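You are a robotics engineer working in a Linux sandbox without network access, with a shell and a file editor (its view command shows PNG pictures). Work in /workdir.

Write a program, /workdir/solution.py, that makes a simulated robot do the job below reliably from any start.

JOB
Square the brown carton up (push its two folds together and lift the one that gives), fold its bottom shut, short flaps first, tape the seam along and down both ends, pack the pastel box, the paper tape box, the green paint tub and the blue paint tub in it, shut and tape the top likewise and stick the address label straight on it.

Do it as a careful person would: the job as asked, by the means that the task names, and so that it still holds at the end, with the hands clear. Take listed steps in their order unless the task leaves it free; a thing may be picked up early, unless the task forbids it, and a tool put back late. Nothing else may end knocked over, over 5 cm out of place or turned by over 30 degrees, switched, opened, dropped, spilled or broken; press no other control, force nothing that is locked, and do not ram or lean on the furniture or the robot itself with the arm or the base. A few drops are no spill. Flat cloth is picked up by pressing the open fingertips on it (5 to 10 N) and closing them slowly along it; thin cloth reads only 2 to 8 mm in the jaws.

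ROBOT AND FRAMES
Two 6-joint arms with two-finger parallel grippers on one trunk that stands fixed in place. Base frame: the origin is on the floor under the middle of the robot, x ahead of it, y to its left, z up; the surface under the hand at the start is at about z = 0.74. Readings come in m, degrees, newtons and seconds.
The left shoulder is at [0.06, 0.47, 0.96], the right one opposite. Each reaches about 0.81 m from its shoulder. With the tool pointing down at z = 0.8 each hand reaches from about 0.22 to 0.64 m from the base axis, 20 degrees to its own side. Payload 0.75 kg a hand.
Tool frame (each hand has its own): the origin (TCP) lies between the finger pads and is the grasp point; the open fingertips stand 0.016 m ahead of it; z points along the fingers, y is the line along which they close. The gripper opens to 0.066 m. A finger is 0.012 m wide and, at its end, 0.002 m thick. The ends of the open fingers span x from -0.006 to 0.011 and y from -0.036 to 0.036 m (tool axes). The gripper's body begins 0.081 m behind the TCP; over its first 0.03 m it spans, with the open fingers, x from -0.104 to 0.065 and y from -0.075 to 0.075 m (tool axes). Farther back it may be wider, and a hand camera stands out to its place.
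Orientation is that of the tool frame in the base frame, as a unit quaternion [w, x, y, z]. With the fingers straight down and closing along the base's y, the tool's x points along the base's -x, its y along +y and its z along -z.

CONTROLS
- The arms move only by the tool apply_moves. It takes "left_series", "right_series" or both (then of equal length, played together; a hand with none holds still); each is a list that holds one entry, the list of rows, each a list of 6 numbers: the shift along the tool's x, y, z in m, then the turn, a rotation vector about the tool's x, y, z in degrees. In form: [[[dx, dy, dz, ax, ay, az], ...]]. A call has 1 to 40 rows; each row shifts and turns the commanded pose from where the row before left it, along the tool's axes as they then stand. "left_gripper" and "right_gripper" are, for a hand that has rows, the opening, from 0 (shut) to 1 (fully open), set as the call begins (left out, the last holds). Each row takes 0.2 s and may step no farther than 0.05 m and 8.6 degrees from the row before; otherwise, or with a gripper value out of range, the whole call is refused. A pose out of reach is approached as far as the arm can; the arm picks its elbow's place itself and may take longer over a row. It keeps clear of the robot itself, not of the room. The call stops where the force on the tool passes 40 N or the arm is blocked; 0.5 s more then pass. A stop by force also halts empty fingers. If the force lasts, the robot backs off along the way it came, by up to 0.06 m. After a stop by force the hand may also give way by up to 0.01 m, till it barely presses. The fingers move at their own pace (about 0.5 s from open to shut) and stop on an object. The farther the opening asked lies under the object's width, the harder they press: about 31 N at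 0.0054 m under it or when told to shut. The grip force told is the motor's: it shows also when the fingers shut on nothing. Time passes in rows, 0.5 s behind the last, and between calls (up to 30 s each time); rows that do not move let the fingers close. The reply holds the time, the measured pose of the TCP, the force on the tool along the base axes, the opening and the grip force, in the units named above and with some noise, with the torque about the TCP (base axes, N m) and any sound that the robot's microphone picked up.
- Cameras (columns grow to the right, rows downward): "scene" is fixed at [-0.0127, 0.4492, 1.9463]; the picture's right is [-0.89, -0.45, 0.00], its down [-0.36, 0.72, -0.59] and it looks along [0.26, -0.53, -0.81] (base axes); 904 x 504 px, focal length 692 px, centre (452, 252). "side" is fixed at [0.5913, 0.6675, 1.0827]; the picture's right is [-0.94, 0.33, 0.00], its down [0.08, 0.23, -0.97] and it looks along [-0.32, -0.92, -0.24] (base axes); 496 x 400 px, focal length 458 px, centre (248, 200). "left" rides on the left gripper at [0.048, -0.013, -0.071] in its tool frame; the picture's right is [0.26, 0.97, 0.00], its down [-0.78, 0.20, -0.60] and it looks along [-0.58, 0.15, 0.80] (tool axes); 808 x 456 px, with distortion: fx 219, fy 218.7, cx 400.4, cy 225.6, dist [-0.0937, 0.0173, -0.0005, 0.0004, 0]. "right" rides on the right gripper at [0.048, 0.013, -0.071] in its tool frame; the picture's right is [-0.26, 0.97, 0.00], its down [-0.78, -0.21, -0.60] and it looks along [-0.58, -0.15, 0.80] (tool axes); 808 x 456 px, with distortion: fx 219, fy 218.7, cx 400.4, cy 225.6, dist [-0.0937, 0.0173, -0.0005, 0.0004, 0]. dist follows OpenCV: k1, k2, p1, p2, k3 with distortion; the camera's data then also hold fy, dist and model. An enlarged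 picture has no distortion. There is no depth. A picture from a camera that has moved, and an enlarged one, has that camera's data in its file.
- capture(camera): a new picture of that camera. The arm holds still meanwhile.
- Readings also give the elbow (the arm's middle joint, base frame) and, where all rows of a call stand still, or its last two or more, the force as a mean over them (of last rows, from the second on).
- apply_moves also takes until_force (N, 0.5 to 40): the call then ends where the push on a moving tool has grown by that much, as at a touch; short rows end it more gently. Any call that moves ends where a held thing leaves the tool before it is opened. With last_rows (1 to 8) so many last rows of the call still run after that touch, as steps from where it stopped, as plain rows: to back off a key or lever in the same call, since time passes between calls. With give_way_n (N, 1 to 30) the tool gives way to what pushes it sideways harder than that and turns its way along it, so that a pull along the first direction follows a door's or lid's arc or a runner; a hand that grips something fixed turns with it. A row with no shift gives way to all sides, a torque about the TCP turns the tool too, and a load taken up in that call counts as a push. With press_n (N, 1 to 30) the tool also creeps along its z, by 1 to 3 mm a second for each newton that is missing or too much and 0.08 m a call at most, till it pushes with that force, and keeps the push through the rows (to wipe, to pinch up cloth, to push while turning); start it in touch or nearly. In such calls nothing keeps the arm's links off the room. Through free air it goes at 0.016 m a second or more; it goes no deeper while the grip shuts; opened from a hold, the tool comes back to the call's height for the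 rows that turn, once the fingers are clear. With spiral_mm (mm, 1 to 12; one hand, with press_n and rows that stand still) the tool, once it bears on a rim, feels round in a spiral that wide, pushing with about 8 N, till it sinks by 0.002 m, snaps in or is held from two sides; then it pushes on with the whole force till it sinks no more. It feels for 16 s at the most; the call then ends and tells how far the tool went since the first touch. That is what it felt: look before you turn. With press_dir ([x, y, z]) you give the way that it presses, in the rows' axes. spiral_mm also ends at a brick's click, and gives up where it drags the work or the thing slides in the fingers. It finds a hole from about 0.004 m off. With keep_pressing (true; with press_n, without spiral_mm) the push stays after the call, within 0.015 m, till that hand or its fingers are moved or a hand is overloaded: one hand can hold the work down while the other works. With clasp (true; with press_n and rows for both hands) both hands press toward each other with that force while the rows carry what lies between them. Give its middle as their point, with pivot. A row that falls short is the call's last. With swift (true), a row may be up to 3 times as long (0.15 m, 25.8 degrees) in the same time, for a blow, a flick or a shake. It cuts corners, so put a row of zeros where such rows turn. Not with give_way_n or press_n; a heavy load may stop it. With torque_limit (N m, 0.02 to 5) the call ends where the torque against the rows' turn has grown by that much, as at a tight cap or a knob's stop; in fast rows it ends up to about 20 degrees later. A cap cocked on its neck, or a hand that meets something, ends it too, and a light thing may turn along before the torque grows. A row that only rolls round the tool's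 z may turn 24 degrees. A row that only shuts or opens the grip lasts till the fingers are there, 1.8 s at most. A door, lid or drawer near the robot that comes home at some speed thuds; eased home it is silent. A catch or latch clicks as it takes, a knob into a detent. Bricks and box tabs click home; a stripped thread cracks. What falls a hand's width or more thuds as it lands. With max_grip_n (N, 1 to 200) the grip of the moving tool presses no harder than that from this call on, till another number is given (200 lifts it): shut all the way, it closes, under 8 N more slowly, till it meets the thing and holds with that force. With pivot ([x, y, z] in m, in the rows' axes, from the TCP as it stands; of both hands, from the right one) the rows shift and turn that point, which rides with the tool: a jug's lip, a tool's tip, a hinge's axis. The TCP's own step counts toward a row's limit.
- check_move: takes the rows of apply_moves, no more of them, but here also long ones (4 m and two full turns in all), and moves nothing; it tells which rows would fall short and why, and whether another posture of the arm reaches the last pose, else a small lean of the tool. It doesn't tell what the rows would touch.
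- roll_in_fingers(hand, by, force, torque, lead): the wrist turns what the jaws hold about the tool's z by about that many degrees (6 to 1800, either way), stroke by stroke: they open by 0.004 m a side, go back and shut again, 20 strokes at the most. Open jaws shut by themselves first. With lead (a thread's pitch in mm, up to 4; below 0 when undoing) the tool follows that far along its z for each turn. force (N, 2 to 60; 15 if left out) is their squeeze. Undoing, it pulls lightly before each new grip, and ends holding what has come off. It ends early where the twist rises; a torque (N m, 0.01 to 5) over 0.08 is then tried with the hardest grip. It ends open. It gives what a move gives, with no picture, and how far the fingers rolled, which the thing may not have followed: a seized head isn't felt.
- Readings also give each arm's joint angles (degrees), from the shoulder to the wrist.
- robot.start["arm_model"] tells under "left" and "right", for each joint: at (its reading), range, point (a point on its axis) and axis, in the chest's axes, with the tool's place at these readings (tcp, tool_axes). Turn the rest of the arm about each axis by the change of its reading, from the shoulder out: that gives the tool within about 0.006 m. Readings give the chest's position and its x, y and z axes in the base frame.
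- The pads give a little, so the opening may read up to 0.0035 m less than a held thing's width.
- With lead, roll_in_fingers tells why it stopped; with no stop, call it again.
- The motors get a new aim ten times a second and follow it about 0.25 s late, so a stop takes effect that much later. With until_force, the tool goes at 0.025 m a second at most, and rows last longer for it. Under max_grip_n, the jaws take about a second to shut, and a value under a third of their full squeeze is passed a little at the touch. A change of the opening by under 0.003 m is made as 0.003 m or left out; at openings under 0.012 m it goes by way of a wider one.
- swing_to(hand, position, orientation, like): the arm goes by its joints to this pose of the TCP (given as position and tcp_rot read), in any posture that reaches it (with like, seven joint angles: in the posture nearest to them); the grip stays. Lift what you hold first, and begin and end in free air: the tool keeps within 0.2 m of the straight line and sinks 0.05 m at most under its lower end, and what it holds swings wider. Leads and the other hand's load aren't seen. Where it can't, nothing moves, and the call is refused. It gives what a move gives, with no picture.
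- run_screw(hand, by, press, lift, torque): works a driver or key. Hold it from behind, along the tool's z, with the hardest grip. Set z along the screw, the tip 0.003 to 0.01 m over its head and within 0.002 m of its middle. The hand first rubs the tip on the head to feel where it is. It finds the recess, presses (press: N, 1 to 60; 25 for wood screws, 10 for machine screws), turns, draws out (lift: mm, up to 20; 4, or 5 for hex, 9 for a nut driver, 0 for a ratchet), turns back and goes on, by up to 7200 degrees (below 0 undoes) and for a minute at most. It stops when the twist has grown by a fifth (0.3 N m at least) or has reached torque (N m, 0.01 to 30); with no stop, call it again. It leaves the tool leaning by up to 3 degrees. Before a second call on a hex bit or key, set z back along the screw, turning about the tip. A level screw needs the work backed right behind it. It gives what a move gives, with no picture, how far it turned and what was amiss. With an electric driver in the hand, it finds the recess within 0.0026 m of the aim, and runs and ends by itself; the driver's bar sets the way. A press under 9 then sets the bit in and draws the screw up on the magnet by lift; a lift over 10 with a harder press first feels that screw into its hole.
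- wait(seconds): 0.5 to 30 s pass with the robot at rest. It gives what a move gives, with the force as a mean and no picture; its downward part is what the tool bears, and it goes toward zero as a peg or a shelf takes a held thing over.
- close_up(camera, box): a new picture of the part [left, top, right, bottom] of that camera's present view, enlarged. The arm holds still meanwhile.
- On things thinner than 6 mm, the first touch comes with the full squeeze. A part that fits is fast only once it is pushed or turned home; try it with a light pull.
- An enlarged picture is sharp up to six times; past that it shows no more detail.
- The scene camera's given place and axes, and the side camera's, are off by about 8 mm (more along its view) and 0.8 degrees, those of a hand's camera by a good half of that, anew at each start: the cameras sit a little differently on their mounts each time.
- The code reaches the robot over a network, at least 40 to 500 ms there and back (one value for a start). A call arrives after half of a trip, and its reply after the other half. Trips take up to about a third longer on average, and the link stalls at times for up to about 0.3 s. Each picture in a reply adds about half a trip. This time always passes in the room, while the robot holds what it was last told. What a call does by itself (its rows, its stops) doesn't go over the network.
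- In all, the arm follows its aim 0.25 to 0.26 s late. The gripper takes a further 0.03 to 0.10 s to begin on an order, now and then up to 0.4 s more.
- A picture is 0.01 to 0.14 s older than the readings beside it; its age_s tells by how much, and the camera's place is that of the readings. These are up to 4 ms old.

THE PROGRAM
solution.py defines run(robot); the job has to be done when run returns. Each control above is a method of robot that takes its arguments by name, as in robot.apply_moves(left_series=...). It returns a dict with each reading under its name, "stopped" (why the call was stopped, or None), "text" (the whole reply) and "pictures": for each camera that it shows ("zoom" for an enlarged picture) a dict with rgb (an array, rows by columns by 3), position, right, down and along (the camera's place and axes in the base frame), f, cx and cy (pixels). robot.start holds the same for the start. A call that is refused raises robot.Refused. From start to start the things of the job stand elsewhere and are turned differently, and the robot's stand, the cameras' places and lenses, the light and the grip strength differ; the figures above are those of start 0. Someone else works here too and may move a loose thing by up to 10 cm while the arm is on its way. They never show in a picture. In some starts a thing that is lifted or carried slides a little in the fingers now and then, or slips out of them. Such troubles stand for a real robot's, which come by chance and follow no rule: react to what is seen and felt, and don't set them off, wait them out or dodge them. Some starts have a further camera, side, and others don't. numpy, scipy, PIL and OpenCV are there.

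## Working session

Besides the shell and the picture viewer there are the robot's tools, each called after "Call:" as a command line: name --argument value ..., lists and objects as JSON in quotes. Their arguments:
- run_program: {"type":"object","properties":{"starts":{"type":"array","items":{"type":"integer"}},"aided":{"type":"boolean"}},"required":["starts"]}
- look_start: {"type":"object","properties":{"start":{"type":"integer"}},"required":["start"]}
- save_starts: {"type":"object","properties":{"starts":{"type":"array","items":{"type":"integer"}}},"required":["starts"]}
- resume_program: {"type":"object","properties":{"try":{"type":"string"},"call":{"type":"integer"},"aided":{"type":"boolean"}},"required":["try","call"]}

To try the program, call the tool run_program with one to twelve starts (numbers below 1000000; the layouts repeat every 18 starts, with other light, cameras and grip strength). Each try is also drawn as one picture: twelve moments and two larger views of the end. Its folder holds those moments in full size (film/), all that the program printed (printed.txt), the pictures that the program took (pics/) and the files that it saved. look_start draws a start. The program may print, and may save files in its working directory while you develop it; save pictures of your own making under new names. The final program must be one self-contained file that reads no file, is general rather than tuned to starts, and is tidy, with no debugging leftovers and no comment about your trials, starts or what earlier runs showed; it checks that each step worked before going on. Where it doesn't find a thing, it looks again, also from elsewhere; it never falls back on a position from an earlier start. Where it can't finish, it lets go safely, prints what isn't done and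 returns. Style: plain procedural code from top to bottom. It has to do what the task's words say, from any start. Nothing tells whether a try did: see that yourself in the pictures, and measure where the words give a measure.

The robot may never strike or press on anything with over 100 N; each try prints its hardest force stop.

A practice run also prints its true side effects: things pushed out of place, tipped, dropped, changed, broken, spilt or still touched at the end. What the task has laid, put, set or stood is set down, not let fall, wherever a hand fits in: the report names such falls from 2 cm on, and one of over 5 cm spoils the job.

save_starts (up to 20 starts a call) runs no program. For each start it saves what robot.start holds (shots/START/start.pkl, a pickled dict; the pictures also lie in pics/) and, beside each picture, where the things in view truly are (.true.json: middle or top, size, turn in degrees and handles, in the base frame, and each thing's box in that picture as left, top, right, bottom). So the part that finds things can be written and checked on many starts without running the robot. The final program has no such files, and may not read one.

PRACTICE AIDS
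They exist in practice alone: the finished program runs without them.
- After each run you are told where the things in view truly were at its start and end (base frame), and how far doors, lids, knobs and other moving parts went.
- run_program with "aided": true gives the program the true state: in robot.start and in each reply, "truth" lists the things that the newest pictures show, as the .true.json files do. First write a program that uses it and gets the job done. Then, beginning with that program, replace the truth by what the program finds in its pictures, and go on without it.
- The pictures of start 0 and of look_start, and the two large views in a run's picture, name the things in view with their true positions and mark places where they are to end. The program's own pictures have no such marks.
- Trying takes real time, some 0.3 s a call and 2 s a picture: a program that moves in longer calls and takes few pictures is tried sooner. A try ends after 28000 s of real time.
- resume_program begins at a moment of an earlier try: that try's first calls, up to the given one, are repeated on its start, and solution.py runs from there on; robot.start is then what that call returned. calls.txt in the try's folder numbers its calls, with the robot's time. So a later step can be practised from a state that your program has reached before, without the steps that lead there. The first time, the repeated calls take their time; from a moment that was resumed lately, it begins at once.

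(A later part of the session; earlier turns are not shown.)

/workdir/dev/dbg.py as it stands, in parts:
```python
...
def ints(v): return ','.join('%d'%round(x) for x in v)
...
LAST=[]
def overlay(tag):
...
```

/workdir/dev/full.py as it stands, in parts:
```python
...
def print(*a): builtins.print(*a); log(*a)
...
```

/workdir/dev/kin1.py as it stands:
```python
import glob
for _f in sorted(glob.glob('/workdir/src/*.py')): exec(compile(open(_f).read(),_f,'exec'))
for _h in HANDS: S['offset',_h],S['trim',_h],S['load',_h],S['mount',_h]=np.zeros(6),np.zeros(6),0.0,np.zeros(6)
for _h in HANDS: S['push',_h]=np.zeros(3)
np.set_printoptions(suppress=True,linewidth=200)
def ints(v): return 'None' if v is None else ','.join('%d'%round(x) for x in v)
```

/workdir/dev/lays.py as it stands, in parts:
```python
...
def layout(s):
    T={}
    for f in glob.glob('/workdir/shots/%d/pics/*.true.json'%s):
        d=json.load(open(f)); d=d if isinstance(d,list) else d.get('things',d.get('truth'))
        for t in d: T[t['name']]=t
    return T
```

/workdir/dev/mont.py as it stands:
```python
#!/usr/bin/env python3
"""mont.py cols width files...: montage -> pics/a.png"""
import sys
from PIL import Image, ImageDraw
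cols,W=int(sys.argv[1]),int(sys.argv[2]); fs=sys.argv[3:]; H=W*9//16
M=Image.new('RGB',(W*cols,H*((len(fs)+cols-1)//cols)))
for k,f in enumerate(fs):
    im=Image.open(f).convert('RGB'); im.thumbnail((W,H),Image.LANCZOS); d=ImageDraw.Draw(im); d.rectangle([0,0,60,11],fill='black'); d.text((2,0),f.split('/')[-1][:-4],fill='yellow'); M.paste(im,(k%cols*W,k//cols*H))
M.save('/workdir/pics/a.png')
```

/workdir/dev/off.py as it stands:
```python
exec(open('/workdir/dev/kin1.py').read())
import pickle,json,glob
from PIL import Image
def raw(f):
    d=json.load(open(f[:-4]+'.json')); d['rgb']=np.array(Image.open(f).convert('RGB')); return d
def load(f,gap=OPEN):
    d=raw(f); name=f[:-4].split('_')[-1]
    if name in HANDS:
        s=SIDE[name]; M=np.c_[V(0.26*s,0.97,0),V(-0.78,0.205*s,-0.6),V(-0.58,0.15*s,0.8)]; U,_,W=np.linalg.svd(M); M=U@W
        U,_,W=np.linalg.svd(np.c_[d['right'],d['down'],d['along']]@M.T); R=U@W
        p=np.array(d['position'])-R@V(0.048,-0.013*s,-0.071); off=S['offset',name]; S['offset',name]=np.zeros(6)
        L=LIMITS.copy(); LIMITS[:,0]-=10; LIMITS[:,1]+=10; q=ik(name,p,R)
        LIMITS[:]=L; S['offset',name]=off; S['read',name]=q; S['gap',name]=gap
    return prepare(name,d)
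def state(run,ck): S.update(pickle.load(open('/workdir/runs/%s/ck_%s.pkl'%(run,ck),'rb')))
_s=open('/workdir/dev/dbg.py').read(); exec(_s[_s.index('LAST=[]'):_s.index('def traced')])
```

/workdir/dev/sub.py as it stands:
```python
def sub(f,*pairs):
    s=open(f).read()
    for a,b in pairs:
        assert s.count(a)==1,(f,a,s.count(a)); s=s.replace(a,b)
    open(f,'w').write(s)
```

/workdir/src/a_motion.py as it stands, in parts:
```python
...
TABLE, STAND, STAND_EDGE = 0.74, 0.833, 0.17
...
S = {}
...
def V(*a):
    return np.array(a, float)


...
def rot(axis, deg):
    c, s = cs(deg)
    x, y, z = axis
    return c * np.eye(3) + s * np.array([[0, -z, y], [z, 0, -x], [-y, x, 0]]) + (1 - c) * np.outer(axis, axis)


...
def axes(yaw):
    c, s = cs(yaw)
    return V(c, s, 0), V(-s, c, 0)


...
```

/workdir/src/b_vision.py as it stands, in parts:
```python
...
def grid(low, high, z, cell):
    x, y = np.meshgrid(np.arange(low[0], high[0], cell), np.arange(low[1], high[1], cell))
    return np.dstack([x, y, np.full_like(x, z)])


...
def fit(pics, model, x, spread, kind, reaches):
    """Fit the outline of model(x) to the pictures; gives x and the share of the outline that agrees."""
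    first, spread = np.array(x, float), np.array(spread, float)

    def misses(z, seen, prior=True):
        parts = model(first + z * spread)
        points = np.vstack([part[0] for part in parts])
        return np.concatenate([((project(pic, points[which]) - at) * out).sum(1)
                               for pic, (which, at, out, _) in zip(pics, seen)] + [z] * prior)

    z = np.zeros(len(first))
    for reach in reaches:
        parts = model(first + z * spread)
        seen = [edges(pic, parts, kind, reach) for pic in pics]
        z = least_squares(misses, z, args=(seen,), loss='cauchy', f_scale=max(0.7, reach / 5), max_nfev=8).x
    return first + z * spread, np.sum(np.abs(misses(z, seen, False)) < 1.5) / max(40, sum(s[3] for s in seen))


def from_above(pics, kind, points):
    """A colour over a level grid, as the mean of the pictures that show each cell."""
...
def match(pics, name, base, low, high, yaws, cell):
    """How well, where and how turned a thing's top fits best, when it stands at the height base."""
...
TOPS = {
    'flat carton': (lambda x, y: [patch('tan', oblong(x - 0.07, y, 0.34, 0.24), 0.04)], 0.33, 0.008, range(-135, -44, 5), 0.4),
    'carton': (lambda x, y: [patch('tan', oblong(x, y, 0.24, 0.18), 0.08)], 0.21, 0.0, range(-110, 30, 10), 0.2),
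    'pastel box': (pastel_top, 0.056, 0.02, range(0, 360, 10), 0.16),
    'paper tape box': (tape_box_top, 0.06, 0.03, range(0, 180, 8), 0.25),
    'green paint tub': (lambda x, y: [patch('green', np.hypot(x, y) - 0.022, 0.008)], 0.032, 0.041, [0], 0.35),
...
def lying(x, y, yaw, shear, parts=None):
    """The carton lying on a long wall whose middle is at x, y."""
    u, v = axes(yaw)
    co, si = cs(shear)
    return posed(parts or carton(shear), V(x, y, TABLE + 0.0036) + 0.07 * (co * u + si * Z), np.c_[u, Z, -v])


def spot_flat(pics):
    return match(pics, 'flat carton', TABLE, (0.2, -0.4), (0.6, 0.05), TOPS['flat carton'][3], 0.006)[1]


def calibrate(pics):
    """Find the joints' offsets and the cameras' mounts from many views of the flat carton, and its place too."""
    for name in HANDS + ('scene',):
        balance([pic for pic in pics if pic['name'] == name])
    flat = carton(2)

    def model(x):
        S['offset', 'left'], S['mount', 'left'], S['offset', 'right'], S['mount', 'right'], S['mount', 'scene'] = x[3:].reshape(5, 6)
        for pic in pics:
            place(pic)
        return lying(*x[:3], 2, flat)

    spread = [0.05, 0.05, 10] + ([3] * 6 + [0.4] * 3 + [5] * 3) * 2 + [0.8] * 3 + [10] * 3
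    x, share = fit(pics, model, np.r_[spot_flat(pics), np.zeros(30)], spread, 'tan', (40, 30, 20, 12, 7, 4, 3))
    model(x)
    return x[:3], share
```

```bash
cd /workdir && cut -c1-150 runs/091_start57/log.txt | sed -n '/== 2/,$p' | head -70 | awk '{printf "%s;", $0}' | tr -s ' '; echo; for s in 58 61; do cut -c1-190 runs/091_start$s/log.txt | sed -n '/== 11/,$p' | head -12; done; grep -h "label off" runs/091*/log.txt | cut -c1-150; cat dev/lays.py | head -20
```

```text
== 2 square the carton up; 182 match flat carton 0.56 338,-136,-70 err -2,5,-2; 182 fit 0.76 335,-142 -68.4 1.9; 182 find_lying -> [[0.335, -0.142, 0.74], -68.442, 1.917]; 198 match flat carton 0.52 332,-94,-90 err 3,1,-1; 198 fit 0.64 324,-95 -89.1 1.8; 198 find_lying -> [[0.324, -0.095, 0.74], -89.117, 1.837]; 210 >> apply_moves stopped in row 5 (left hand): the force on the tool passed its limit at 40 N (the readings are from ; B pushed 329,-165,746 yaw -89 tilt 0 lw 2.0 | B l0 r? f0 b0 | T l0 r0 f0 b?; 228 fit 0.35 323,-97 -88.7 81.6; 228 fit 0.65 323,-96 -88.9 2.0; 228 fit 0.65 323,-96 -88.9 2.0; 228 fit 0.38 323,-97 -88.5 30.7; 228 find_lying -> [[0.323, -0.096, 0.74], -88.894, 2.02]; B pushed 324,-100,814 yaw -89 tilt 0 lw 89.4 | B l0 r? f0 b0 | T l0 r0 f? b0; 255 fit 0.39 316,-98 -89.4 89.3; 255 fit 0.24 315,-97 -89.5 37.9; 255 fit 0.31 318,-97 -89.3 55.0; 255 fit 0.36 319,-99 -89.3 88.5; 260 match flat carton 0.33 290,-16,-45 err -34,83,44; 260 fit 0.19 286,-22 -42.6 20.6; 260 fit 0.22 286,-19 -42.7 17.5; 260 fit 0.14 306,-48 -39.5 46.5; 260 fit 0.17 301,-48 -36.1 70.5; 260 fit 0.17 328,-66 -54.7 79.5; 260 fit 0.14 307,-48 -44.7 70.0; 260 fit 0.18 332,-68 -52.3 97.6; 265 match flat carton 0.35 302,-58,-45 err -22,41,44; 265 fit 0.16 330,-59 -55.2 2.6; 265 fit 0.17 331,-59 -55.2 2.1; 265 fit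 0.16 334,-69 -51.8 74.1; 265 fit 0.13 309,-78 -36.5 66.1; 265 fit 0.19 312,-77 -35.4 83.9; 265 fit 0.21 315,-73 -38.6 88.7; 265 fit 0.20 315,-73 -38.8 88.3; 270 match flat carton 0.32 356,-52,-135 err 32,47,-46; 270 fit 0.16 359,-70 -154.3 12.6; 270 fit 0.08 358,-74 -146.5 41.5; 270 fit 0.13 348,-58 -145.3 68.4; 270 fit 0.13 342,-56 -142.6 71.2; 270 fit 0.14 340,-70 -134.3 76.4; 270 fit 0.14 338,-84 -129.8 81.6; 270 fit 0.20 355,-89 -114.4 82.2;Stopped, as the carton was not made out. Not done: square the carton up; stand it bottom up; fold the bottom shut; tape the bottom; turn the carton ov;END call 273 t 672;
== 11 stick the label on
 513   match address label 0.24 519,46,-90 err -1,1,0
 515   match address label 0.19 579,123,-56 err 59,78,34
 520 >> apply_moves stopped in row 3 (left hand): the force on the tool passed its limit at 40 N (the readings are from 
 524 >> apply_moves stopped in row 3 (left hand): the force on the tool passed its limit at 40 N (the readings are from 
 531   label off 525,44,815 yaw -93.0 tilt 0 [0.814, 0.816] in tool -7,-115,95 on box 86,222,23 24 gap 0.00 lag 1,-2,-16
 534   fit 0.82 348,-115 -26.9 93.2 86.0 81.8
 534 see_carton 95 90 -> [86.008, 81.775]
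 572   match stuck label 0.34 400,-28,153 
 574   match stuck label 0.28 310,81,122 
 576   match stuck label 0.33 361,191,88 
 576 !! find ['right', 'stuck label', 0] False
== 11 stick the label on
Stopped, as the left arm cannot reach [ 0.449 -0.011  0.951]. Not done: stick the label on.
 554   label end 535,93,815 yaw -66.0 tilt 0 [0.814, 0.816] in tool -314,-170,229 on box 72,299,23 51 gap 65.90 lag -1,0,-5
       T pastel box 393,-155,757 yaw -116.0 tilt 0 [0.747, 0.767]
       T paper tape box 342,-123,758 yaw -118.0 tilt 0 [0.743, 0.773]
       T green paint tub 350,-106,794 yaw -54.0 tilt 0 [0.773, 0.814]
       T blue paint tub 328,-146,794 yaw -45.0 tilt 0 [0.773, 0.814]
END call 554 t 1500
 819   label off 410,65,947 yaw -81.0 tilt 30 [0.925, 0.969] in tool 14,-4,50 on box -27,206,155 36 gap 0.20 lag -1,0,0
 531   label off 525,44,815 yaw -93.0 tilt 0 [0.814, 0.816] in tool -7,-115,95 on box 86,222,23 24 gap 0.00 lag 1,-2,-16
 568   label off 447,208,951 yaw -128.0 tilt 30 [0.929, 0.972] in tool -3,-4,48 on box -61,351,159 -10 gap 0.00 lag -3,0,2
 557   label off 509,113,948 yaw -91.0 tilt 30 [0.926, 0.97] in tool 10,-4,44 on box 23,295,156 29 gap 0.30 lag 1,2,-2
 569   label off 496,58,948 yaw -67.0 tilt 30 [0.926, 0.97] in tool 13,-5,48 on box 53,231,156 50 gap 0.30 lag -3,-1,0
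 557   label off 387,37,947 yaw -87.0 tilt 30 [0.925, 0.969] in tool 16,-6,43 on box -43,165,155 33 gap 0.20 lag -1,-1,-1
 626   label off 442,90,951 yaw -96.0 tilt 30 [0.929, 0.973] in tool 3,-10,38 on box -10,241,159 22 gap 0.40 lag 1,-2,3
 626   label off 431,69,944 yaw -84.0 tilt 30 [0.923, 0.966] in tool 12,-5,49 on box -19,222,152 36 gap 0.30 lag 0,0,-4
 573   label off 490,2,949 yaw -83.0 tilt 30 [0.928, 0.971] in tool 15,-5,40 on box 70,187,157 36 gap 0.00 lag 1,2,-1
import json,glob
def layout(s):
    T={}
    for f in glob.glob('/workdir/shots/%d/pics/*.true.json'%s):
        d=json.load(open(f)); d=d if isinstance(d,list) else d.get('things',d.get('truth'))
        for t in d: T[t['name']]=t
    return T
```

```bash
cd /workdir && cut -c1-175 runs/091_start55/log.txt | sed -n '/== 2/,/== 5/p' | tr -s ' ' | sed 's/>> apply_moves//; s/out of reach, approached as far as the arm can//; s/the force on the tool passed.*/F40/' | awk '{printf "%s;", $0}' | cut -c1-3800; echo; python3 - <<'E'
exec(open('dev/lays.py').read())
for s in range(18):
    T=layout(s); f=lambda n:'%s'%([round(x*1000) for x in T[n]['centre'][:2]]+[T[n]['yaw']]) if n in T else '?'
    print(s,f('brown carton inside'if 0 else 'brown carton'),f('address label'),f('blue tape gun'))
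E
python3 dev/mont.py 2 808 runs/091_start69/pics/000_scene.png runs/091_start69/pics/0{09,12,18}_right.png
```

```text
== 2 square the carton up; 142 fit 0.84 291,-126 -76.1 2.4; 142 find_lying -> [[0.291, -0.126, 0.74], -76.072, 2.353]; 158 fit 0.90 299,-121 -79.3 2.2; 158 find_lying -> [[0.299, -0.121, 0.74], -79.261, 2.192]; 173 fit 0.90 300,-121 -79.4 2.2; 173 find_lying -> [[0.3, -0.121, 0.74], -79.445, 2.196]; 189 fit 0.88 301,-120 -79.8 2.2; 189 find_lying -> [[0.301, -0.12, 0.74], -79.849, 2.222]; 194  stopped in row 3 (right hand): F40; 201  stopped in row 5 (right hand): F40; B pushed 314,-193,746 yaw -81 tilt 0 lw 2.0 | B l0 r? f0 b0 | T l0 r0 f0 b?; 222 fit 0.32 302,-124 -82.3 81.8; 222 fit 0.86 302,-123 -80.1 2.3; 222 fit 0.86 302,-123 -80.1 2.3; 222 fit 0.46 303,-124 -80.2 29.0; 222 find_lying -> [[0.302, -0.123, 0.74], -80.102, 2.297]; 225  stopped in row 5 (right hand): F40; B pushed 312,-144,813 yaw -81 tilt 0 lw 86.2 | B l0 r? f0 b0 | T l0 r? f0 b0; 252 fit 0.62 308,-138 -80.2 86.7; 252 fit 0.21 305,-142 -85.6 -7.2; 252 fit 0.61 308,-138 -80.2 86.7; 252 fit 0.62 308,-138 -80.2 86.7; 252 find_lying -> [[0.308, -0.138, 0.74], -80.2, 86.686]; B 312,-144,813 yaw -81 tilt 0 lw 86.2 | B l0 r0 f? b0 | T l0 r0 f? b0;MARK 3 252 t 630;== 3 stand it bottom up; 255  left hand : row 5 (row 5: the arm would meet the robot's body; s; 261  left hand : row 1 (row 1: the arm would meet the robot's body; s; 265  left hand : row 1 (row 1: the arm would meet the robot's body; s; 269  left hand : row 1 (row 1: the arm would meet the robot's body; s; 273  left hand : row 1 (row 1: the arm would meet the robot's body; s; 286 fit 0.91 296,-143 -77.7 88.2 -3.2 2.0; 286 see_carton 0 0 -> [-3.164, 2.017]; B 300,-144,861 yaw -79 tilt 90 lw 88.0 | B l0 r0 f-1 b0 | T l0 r0 f? b?;MARK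 4 286 t 698;== 4 fold the bottom shut; 297  stopped in row 2 (right hand): the held thing left the tool; the commanded pose is now the measured ; pinch l g 11.8 lag -3,1,4 r g 13.9 lag 0,-1,0; B short 298,-144,861 yaw -78 tilt 90 lw 89.3 | B l99 r93 f-1 b0 | T l0 r0 f? b?; 309 fit 0.85 297,-144 -77.5 89.4 -3.8 2.2; 309 see_carton 95 0 -> [-3.837, 2.188]; 321 fit 0.88 310,-121 -14.7 86.9 -1.8 1.4; 321 see_carton 95 0 -> [-1.828, 1.353]; 333 fold_long 0 -> True; B long 313,-122,861 yaw -16 tilt 90 lw 87.2 | B l99 r93 f52 b50 | T l? r? f0 b1; 338 fit 0.77 311,-121 -15.3 87.1 53.5 51.1; 338 see_carton 95 52 -> [53.534, 51.057]; B 313,-122,861 yaw -16 tilt 90 lw 87.2 | B l99 r93 f52 b50 | T l0 r? f0 b?;MARK 5 338 t 844;== 5 tape the bottom;

0 [368, -282, -90.0] [504, 0, -90.0] ?
1 [293, -127, -77.0] [492, 73, -83.0] ?
2 [469, -119, -89.0] [595, 95, -61.0] ?
3 [339, -139, -68.0] [533, 210, -113.0] ?
4 [387, -195, -90.0] [520, 45, -90.0] [406, -571, 10.0]
5 [460, -106, -103.0] [564, 133, -94.0] ?
6 [427, -101, -69.0] [555, 85, -92.0] ?
7 [351, -136, -66.0] [535, 93, -66.0] [437, -494, 4.0]
8 [277, -89, -102.0] [517, 156, -127.0] ?
9 [429, -145, -95.0] [592, 110, -91.0] ?
10 [438, -145, -101.0] [574, 93, -66.0] ?
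11 [453, -225, -94.0] [473, 43, -87.0] ?
12 [365, -162, -110.0] [525, 83, -97.0] ?
13 [323, -182, -77.0] [488, 72, -109.0] ?
14 [399, -245, -69.0] [563, 50, -96.0] ?
15 ? [536, -5, -87.0] [402, -521, 15.0]
16 [381, -217, -75.0] [515, 79, -84.0] ?
17 [389, -182, -88.0] [572, 9, -84.0] ?Traceback (most recent call last):
  File "/workdir/dev/mont.py", line 8, in <module>
    im=Image.open(f).convert('RGB'); im.thumbnail((W,H),Image.LANCZOS); d=ImageDraw.Draw(im); d.rectangle([0,0,60,11],fill='black'); d.text((2,0),f.split('/')[-1][:-4],fill='yellow'); M.paste(im,(k%cols*W,k//cols*H))
       ~~~~~~~~~~^^^
    fp = builtins.open(filename, "rb")
FileNotFoundError: [Errno 2] No such file or directory: 'runs/091_start69/pics/009_right.png'
```

View /workdir/pics/a.png

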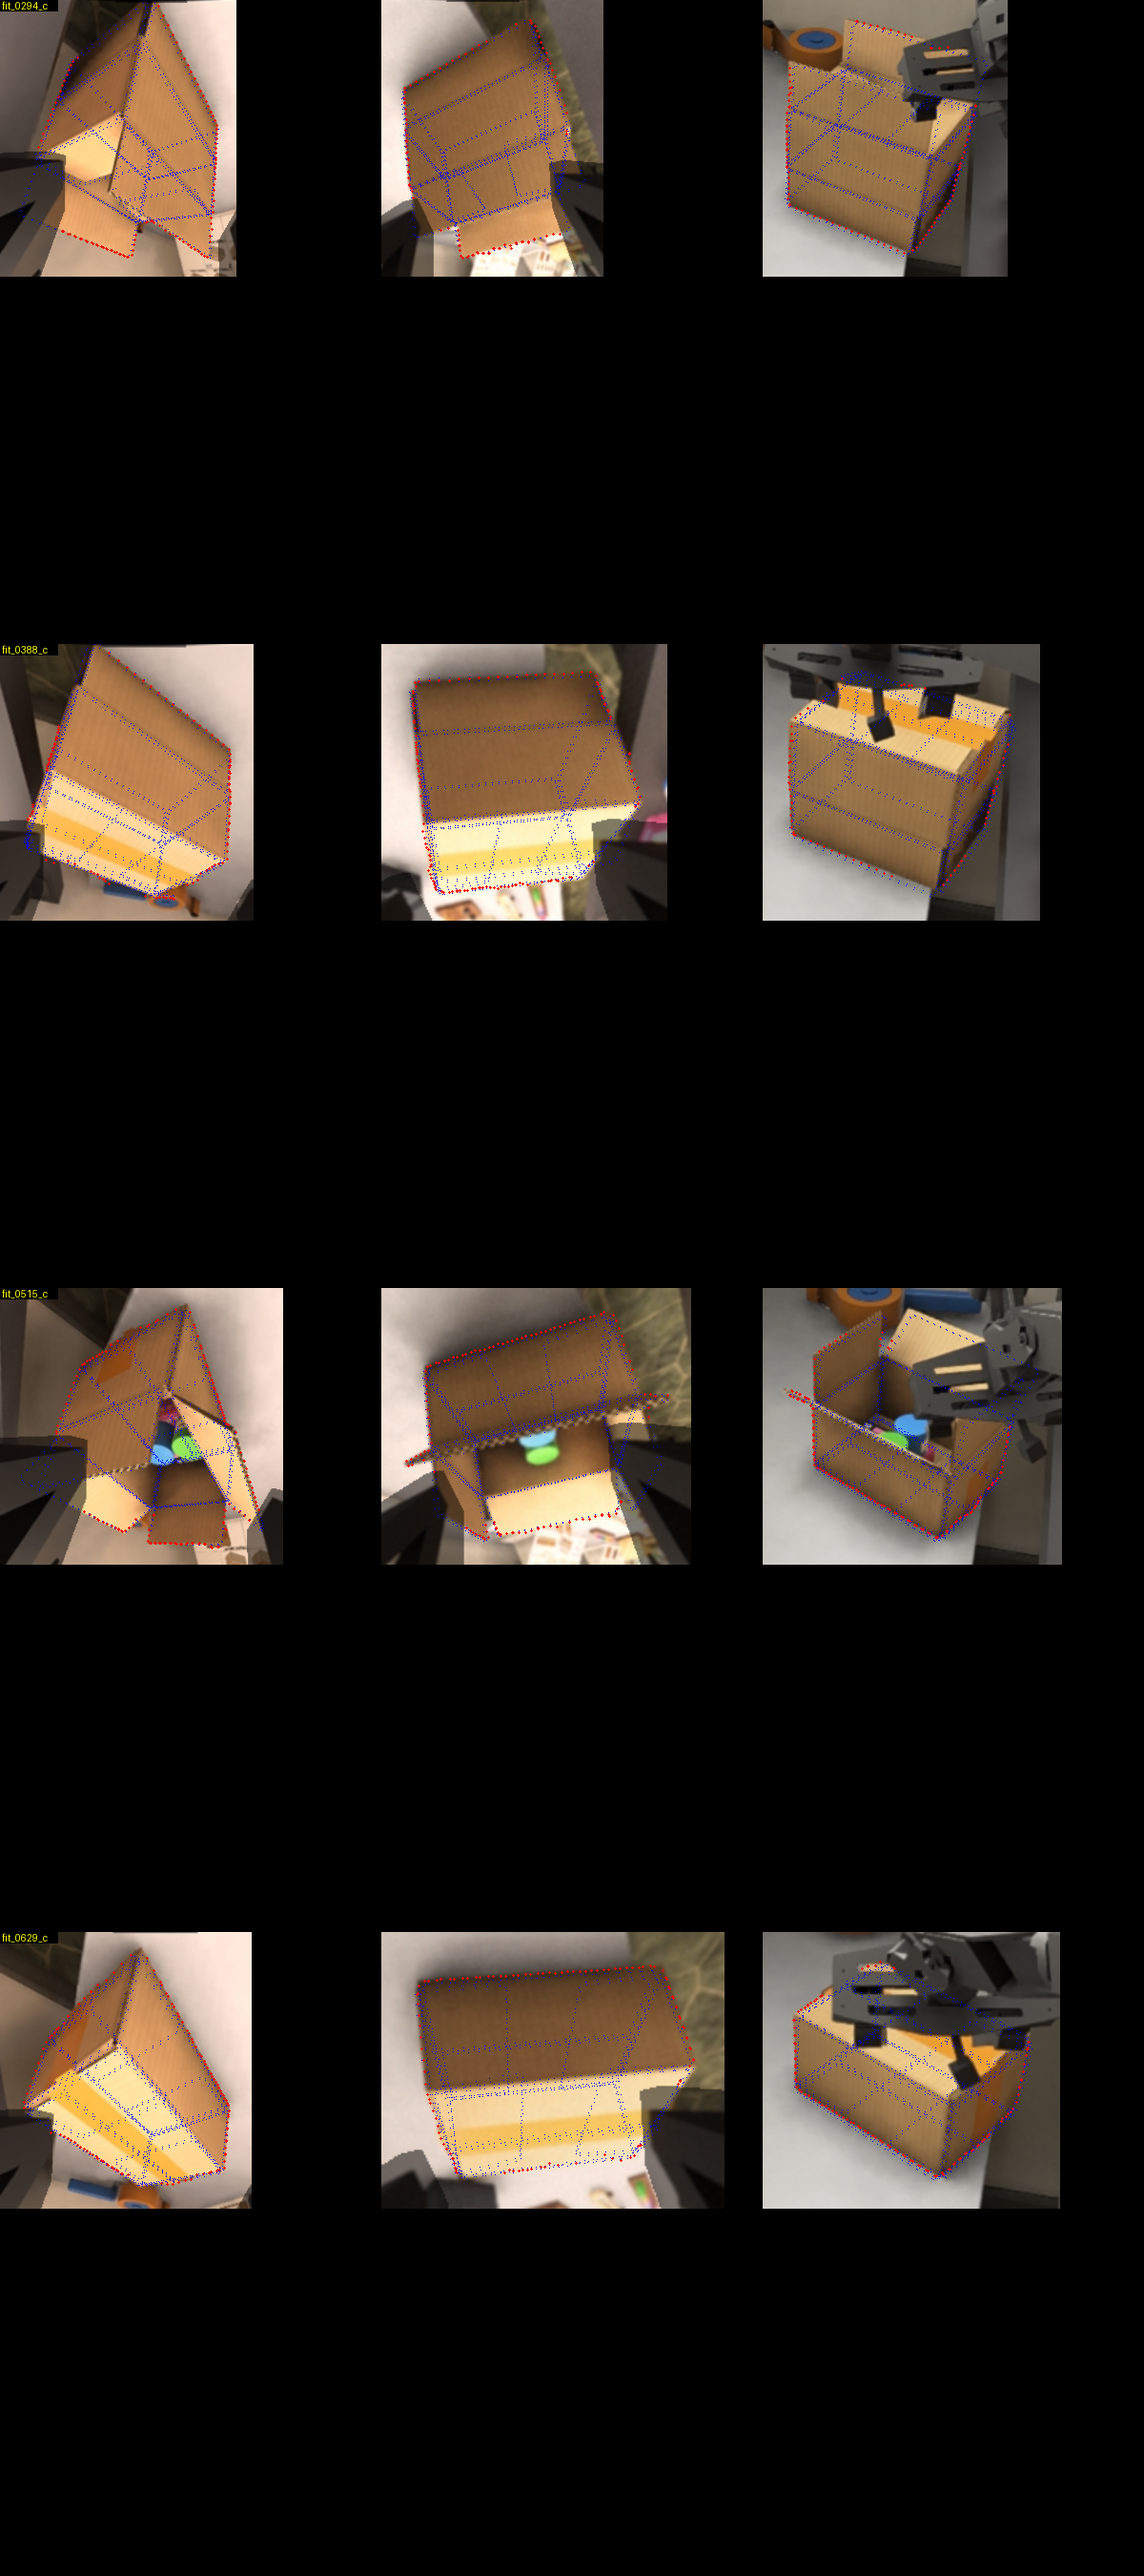

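```bash
cd /workdir
rm pics/a.png; cd runs/091_start69/pics; F=$(ls *_right.png | sed -n '2p;4p;5p'); cd /workdir; python3 dev/mont.py 2 640 runs/091_start69/pics/000_scene.png $(for f in $F; do echo runs/091_start69/pics/$f; done)
```

```text
(no output)
```

View /workdir/pics/a.png

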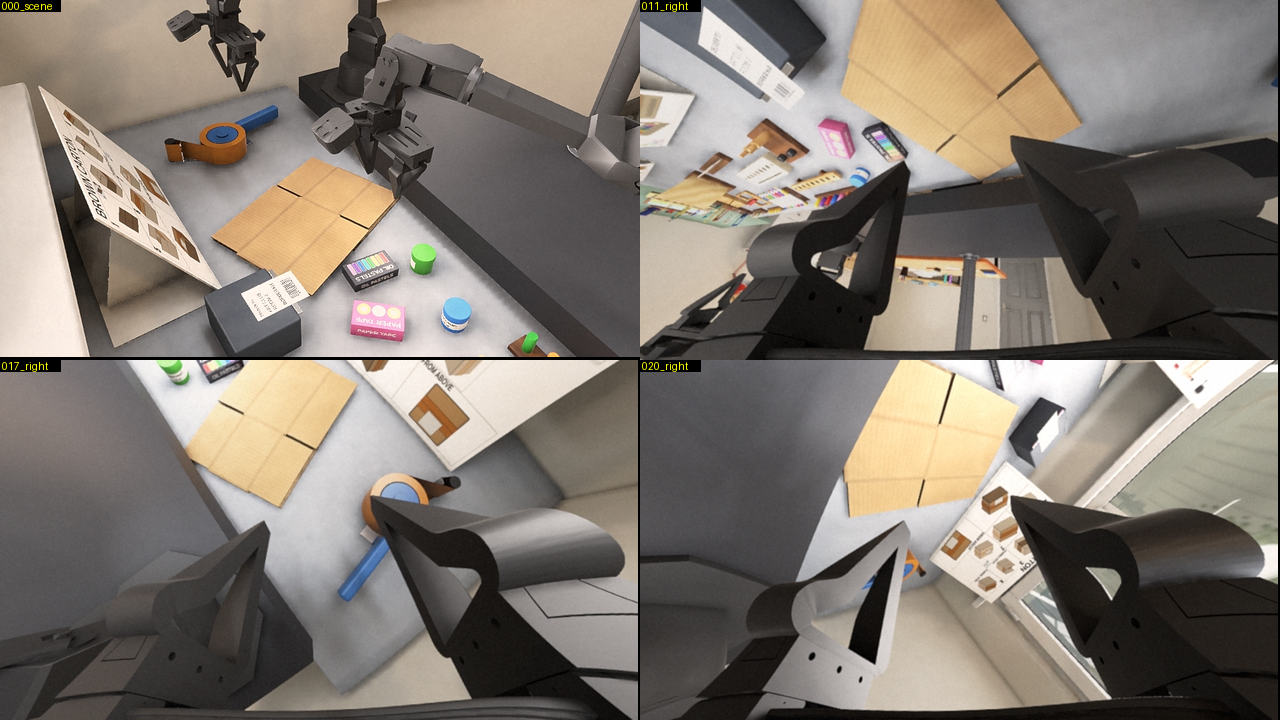

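```bash
cd /workdir && cat > /tmp/t2.py <<'E'
exec(open('/workdir/dev/off.py').read())
import os
def slit(pics,at,along):
    pts=np.array([[V(along+a,s*b,0) for s in(-1,1) for b in np.arange(0.06,0.115,0.005)] for a in np.arange(-0.008,0.0081,0.002)])@rot(Z,at[2]).T+V(*at[:2],TABLE+0.012)
    l=from_above(pics,'light',pts).mean(1); return np.median(l)-l.min(), l.min()/l.max()
for d in sorted(glob.glob('/workdir/runs/091_*')+glob.glob('/workdir/runs/087_*')):
    run=d.split('/')[-1]
    if run.endswith('69'): continue
    state(run,1); fs=sorted(glob.glob(d+'/pics/*.png')); fs=[f for f in fs if not f.split('/')[-1].startswith('000')][:13]
    pics=[load(f) for f in fs]; at=S['seen','flat carton']
    print(run,np.round(slit(pics,at,0.04),2),np.round(slit(pics,at,0.10),2),end=' | ')
E
python3 /tmp/t2.py; cat > /tmp/t3.py <<'E'
exec(open('/workdir/dev/off.py').read())
state('091_start57',2); print(S['offset','left'].round(1),S['offset','right'].round(1),S['mount','scene'].round(1))
fs=sorted(glob.glob('/workdir/runs/091_start57/pics/*.png'))[-12:-9]; print(fs)
pics=[load(f) for f in fs]
for ps in (pics,pics[:1],pics[1:2],pics[2:]):
    x,share=fit(ps,lambda x:lying(*x),[0.324,-0.1,-89,89],[0.01,0.02,5,15],'tan',(25,15,8,4,3)); print(x.round(3),share)
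LAST[:]=[pics,lying(0.324,-0.1,-89,89.4),'tan']; S['n']=0; import os; os.chdir('/workdir/pics'); overlay('t')
E
echo; python3 /tmp/t3.py
```

```text
087_start36 [0.25 0.51] [0.   0.99] | 087_start37 [0.22 0.51] [0.   0.99] | 087_start38 [0.22 0.53] [0.01 0.98] | 087_start39 [0.39 0.43] [0.01 0.98] | 087_start40 [0.26 0.51] [0.   0.99] | 087_start41 [0.26 0.51] [0.   0.99] | 087_start42 [0.29 0.45] [0.   0.99] | 087_start45 [0.22 0.55] [0.   0.99] | 087_start46 [0.24 0.53] [0.   0.99] | 087_start48 [0.28 0.51] [0.   0.99] | 087_start49 [0.31 0.45] [0.01 0.98] | 087_start50 [0.21 0.58] [0.   0.98] | 091_start55 [0.26 0.48] [0.   0.99] | 091_start57 [0.25 0.56] [0.   0.99] | 091_start58 [0.3  0.49] [0.   0.99] | 091_start61 [0.32 0.42] [0.   0.99] | 091_start62 [0.23 0.52] [0.01 0.97] | 091_start63 [0.25 0.54] [0.   0.99] | 091_start64 [0.31 0.45] [0.   0.99] | 091_start65 [0.22 0.57] [0.   0.99] | 091_start66 [0.3  0.51] [0.   0.99] | 091_start70 [0.28 0.45] [0.01 0.98] | 091_start71 [0.32 0.48] [0.   0.99] | 
[ 0.2 -0.4  0.6 -0.9  1.  -1.3] [-0.6 -0.1  0.1  1.6  1.3  2.9] [ -3.3  -4.8   2.5 -83.8  96.1   0.6]
['/workdir/runs/091_start57/pics/295_left.png', '/workdir/runs/091_start57/pics/296_right.png', '/workdir/runs/091_start57/pics/297_scene.png']
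[  0.316  -0.098 -89.486  89.216] 0.40274599542334094
[  0.319  -0.1   -89.244  89.314] 0.85
[  0.319  -0.098 -89.339  90.265] 0.7768595041322314
[  0.315  -0.088 -90.456 100.075] 0.48717948717948717
```

View /workdir/pics/fit_0000_t.png

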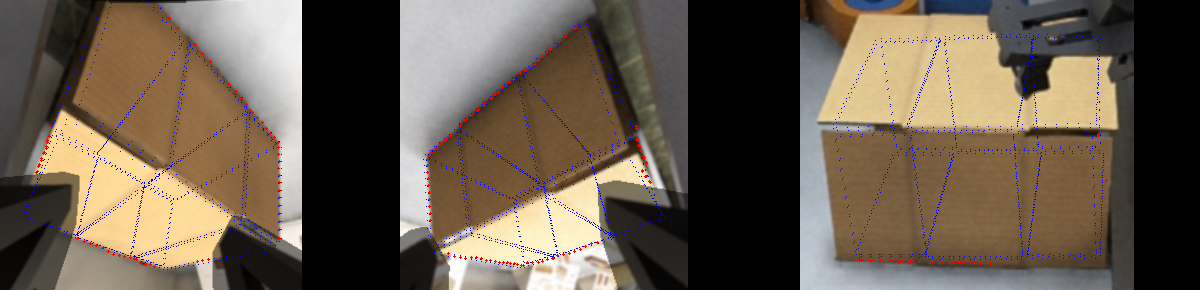

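```bash
cd /workdir && python3 - <<'E'
exec(open('dev/sub.py').read())
sub('src/b_vision.py',
("""    z = np.zeros(len(first))
    for reach""","""    def loss(square):
        prior = np.arange(len(square)) >= len(square) - len(first)
        return np.where(prior, [square, 1 + 0 * square, 0 * square], [np.log1p(square), 1 / (1 + square), -1 / (1 + square) ** 2])

    z = np.zeros(len(first))
    for reach"""),
("loss='cauchy', f_scale","loss=loss, f_scale"),
('''"""Fit the outline of model(x) to the pictures; gives x and the share of the outline that agrees."""''',
 '''"""Fit the outline of model(x) to the pictures, heeding stray edges little; gives x and the share of the outline that agrees."""'''),
("0.33, 0.008, range(-135, -44, 5), 0.4)","0.33, 0.008, range(-180, 0, 5), 0.4)"),
("""def spot_flat(pics):
    return match(pics, 'flat carton', TABLE, (0.2, -0.4), (0.6, 0.05), TOPS['flat carton'][3], 0.006)[1]
""","""def spot_flat(pics, yaws):
    return match(pics, 'flat carton', TABLE, (0.15, -0.45), (0.6, 0.05), yaws, 0.006)[1]


def slits(pics, at):
    \"\"\"How clearly the dark slits between the upper flaps show, if the flat carton lies this way round.\"\"\"
    points = grid((0.032, 0.06), (0.049, 0.115), 0.012, 0.002)
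    points = np.vstack([points, points * V(1, -1, 1)]) @ rot(Z, at[2]).T + V(*at[:2], TABLE)
    return np.ptp(from_above(pics, 'light', points).mean(0))
"""),
("""    x, share = fit(pics, model, np.r_[spot_flat(pics), np.zeros(30)], spread, 'tan', (40, 30, 20, 12, 7, 4, 3))
    model(x)
    return x[:3], share""","""    start = spot_flat(pics, TOPS['flat carton'][3])
    for _ in range(2):
        x, share = fit(pics, model, np.r_[start, np.zeros(30)], spread, 'tan', (40, 30, 20, 12, 7, 4, 3))
        model(x)
        start = V(*(x[:2] + 0.14 * axes(x[2])[0][:2]), x[2] + 180)
        if slits(pics, x) > slits(pics, start):
            break
    return x[:3], share"""))
E
cat > /tmp/t4.py <<'E'
exec(open('/workdir/dev/off.py').read())
import sys,re,time
for d in sorted(glob.glob('/workdir/runs/091_*')+glob.glob('/workdir/runs/087_start3[68]'))[int(sys.argv[1])::2]:
    run=d.split('/')[-1]; state(run,1); old={k:S[k].copy() for k in [('offset','left'),('offset','right'),('mount','scene'),('mount','left'),('mount','right')]}; oat=S['seen','flat carton']
    fs=sorted(glob.glob(d+'/pics/*.png')); fs=[f for f in fs if not f.split('/')[-1].startswith('000')]
    for k in old: S[k]=np.zeros(6)
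    t=time.time(); pics=[load(f) for f in fs[:13]]; at,share=calibrate(pics)
    print(run[-2:],'%.2f'%share,ints(at*V(1000,1000,1)),'old',ints(oat*V(1000,1000,1)),'scene',ints(old['mount','scene']*V(10,10,10,1,1,1)),'->',ints(S['mount','scene']*V(10,10,10,1,1,1)),'doff %.2f'%max(np.abs(S[k]-old[k]).max() for k in list(old)[:2]),'%ds'%(time.time()-t),flush=True)
E
(python3 /tmp/t4.py 0 > /tmp/o0 & python3 /tmp/t4.py 1 > /tmp/o1; wait); cat /tmp/o0 /tmp/o1
```

```text
36 0.96 362,-285,-91 old 362,-285,-91 scene -6,6,-9,4,-6,-30 -> -3,9,-7,5,-9,-21 doff 0.07 8s
55 0.91 290,-126,-76 old 290,-126,-76 scene 0,6,-2,5,10,2 -> 1,6,-2,6,10,3 doff 0.05 10s
58 0.98 386,-195,-90 old 386,-195,-90 scene -7,3,-1,11,-6,-45 -> -2,7,0,16,-13,-30 doff 0.04 10s
62 0.76 276,-90,-101 old 276,-90,-101 scene -8,3,0,-21,3,-12 -> -7,3,-1,-20,2,-10 doff 0.05 10s
64 0.93 435,-146,-101 old 435,-146,-101 scene 9,0,-4,-6,-8,-1 -> 7,0,-5,-7,-3,-5 doff 0.12 11s
66 0.88 373,-162,-110 old 373,-162,-110 scene 2,4,3,1,6,14 -> 0,2,3,0,8,8 doff 0.03 14s
70 0.97 374,-219,-75 old 374,-219,-75 scene 0,-2,-1,-9,-2,0 -> -1,-1,-1,-8,-1,-3 doff 0.02 12s
38 0.94 466,-117,-89 old 466,-117,-89 scene -4,30,-14,27,5,-2 -> 0,9,-8,-5,0,-6 doff 0.06 8s
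57 0.93 335,-139,-68 old 335,-139,-68 scene -33,-48,25,-84,96,1 -> 2,-3,-3,-1,-11,-1 doff 0.04 14s
61 0.97 349,-136,-67 old 349,-136,-67 scene -12,-5,0,1,18,-15 -> -10,-4,1,0,13,-10 doff 0.07 12s
63 0.97 428,-146,-95 old 428,-146,-95 scene -1,-3,-1,-2,-7,-7 -> -1,-4,-1,-3,-7,-6 doff 0.04 13s
65 0.97 451,-232,-95 old 451,-232,-95 scene -4,0,-9,16,1,-4 -> -3,-1,-9,14,0,-5 doff 0.03 11s
69 0.93 309,-226,26 old 435,-166,-154 scene -16,29,11,24,22,-38 -> 3,10,-1,19,0,2 doff 2.00 19s
71 0.97 390,-183,-88 old 390,-183,-88 scene 0,-1,-6,7,14,-5 -> 2,-1,-5,4,9,-3 doff 0.03 4s
```

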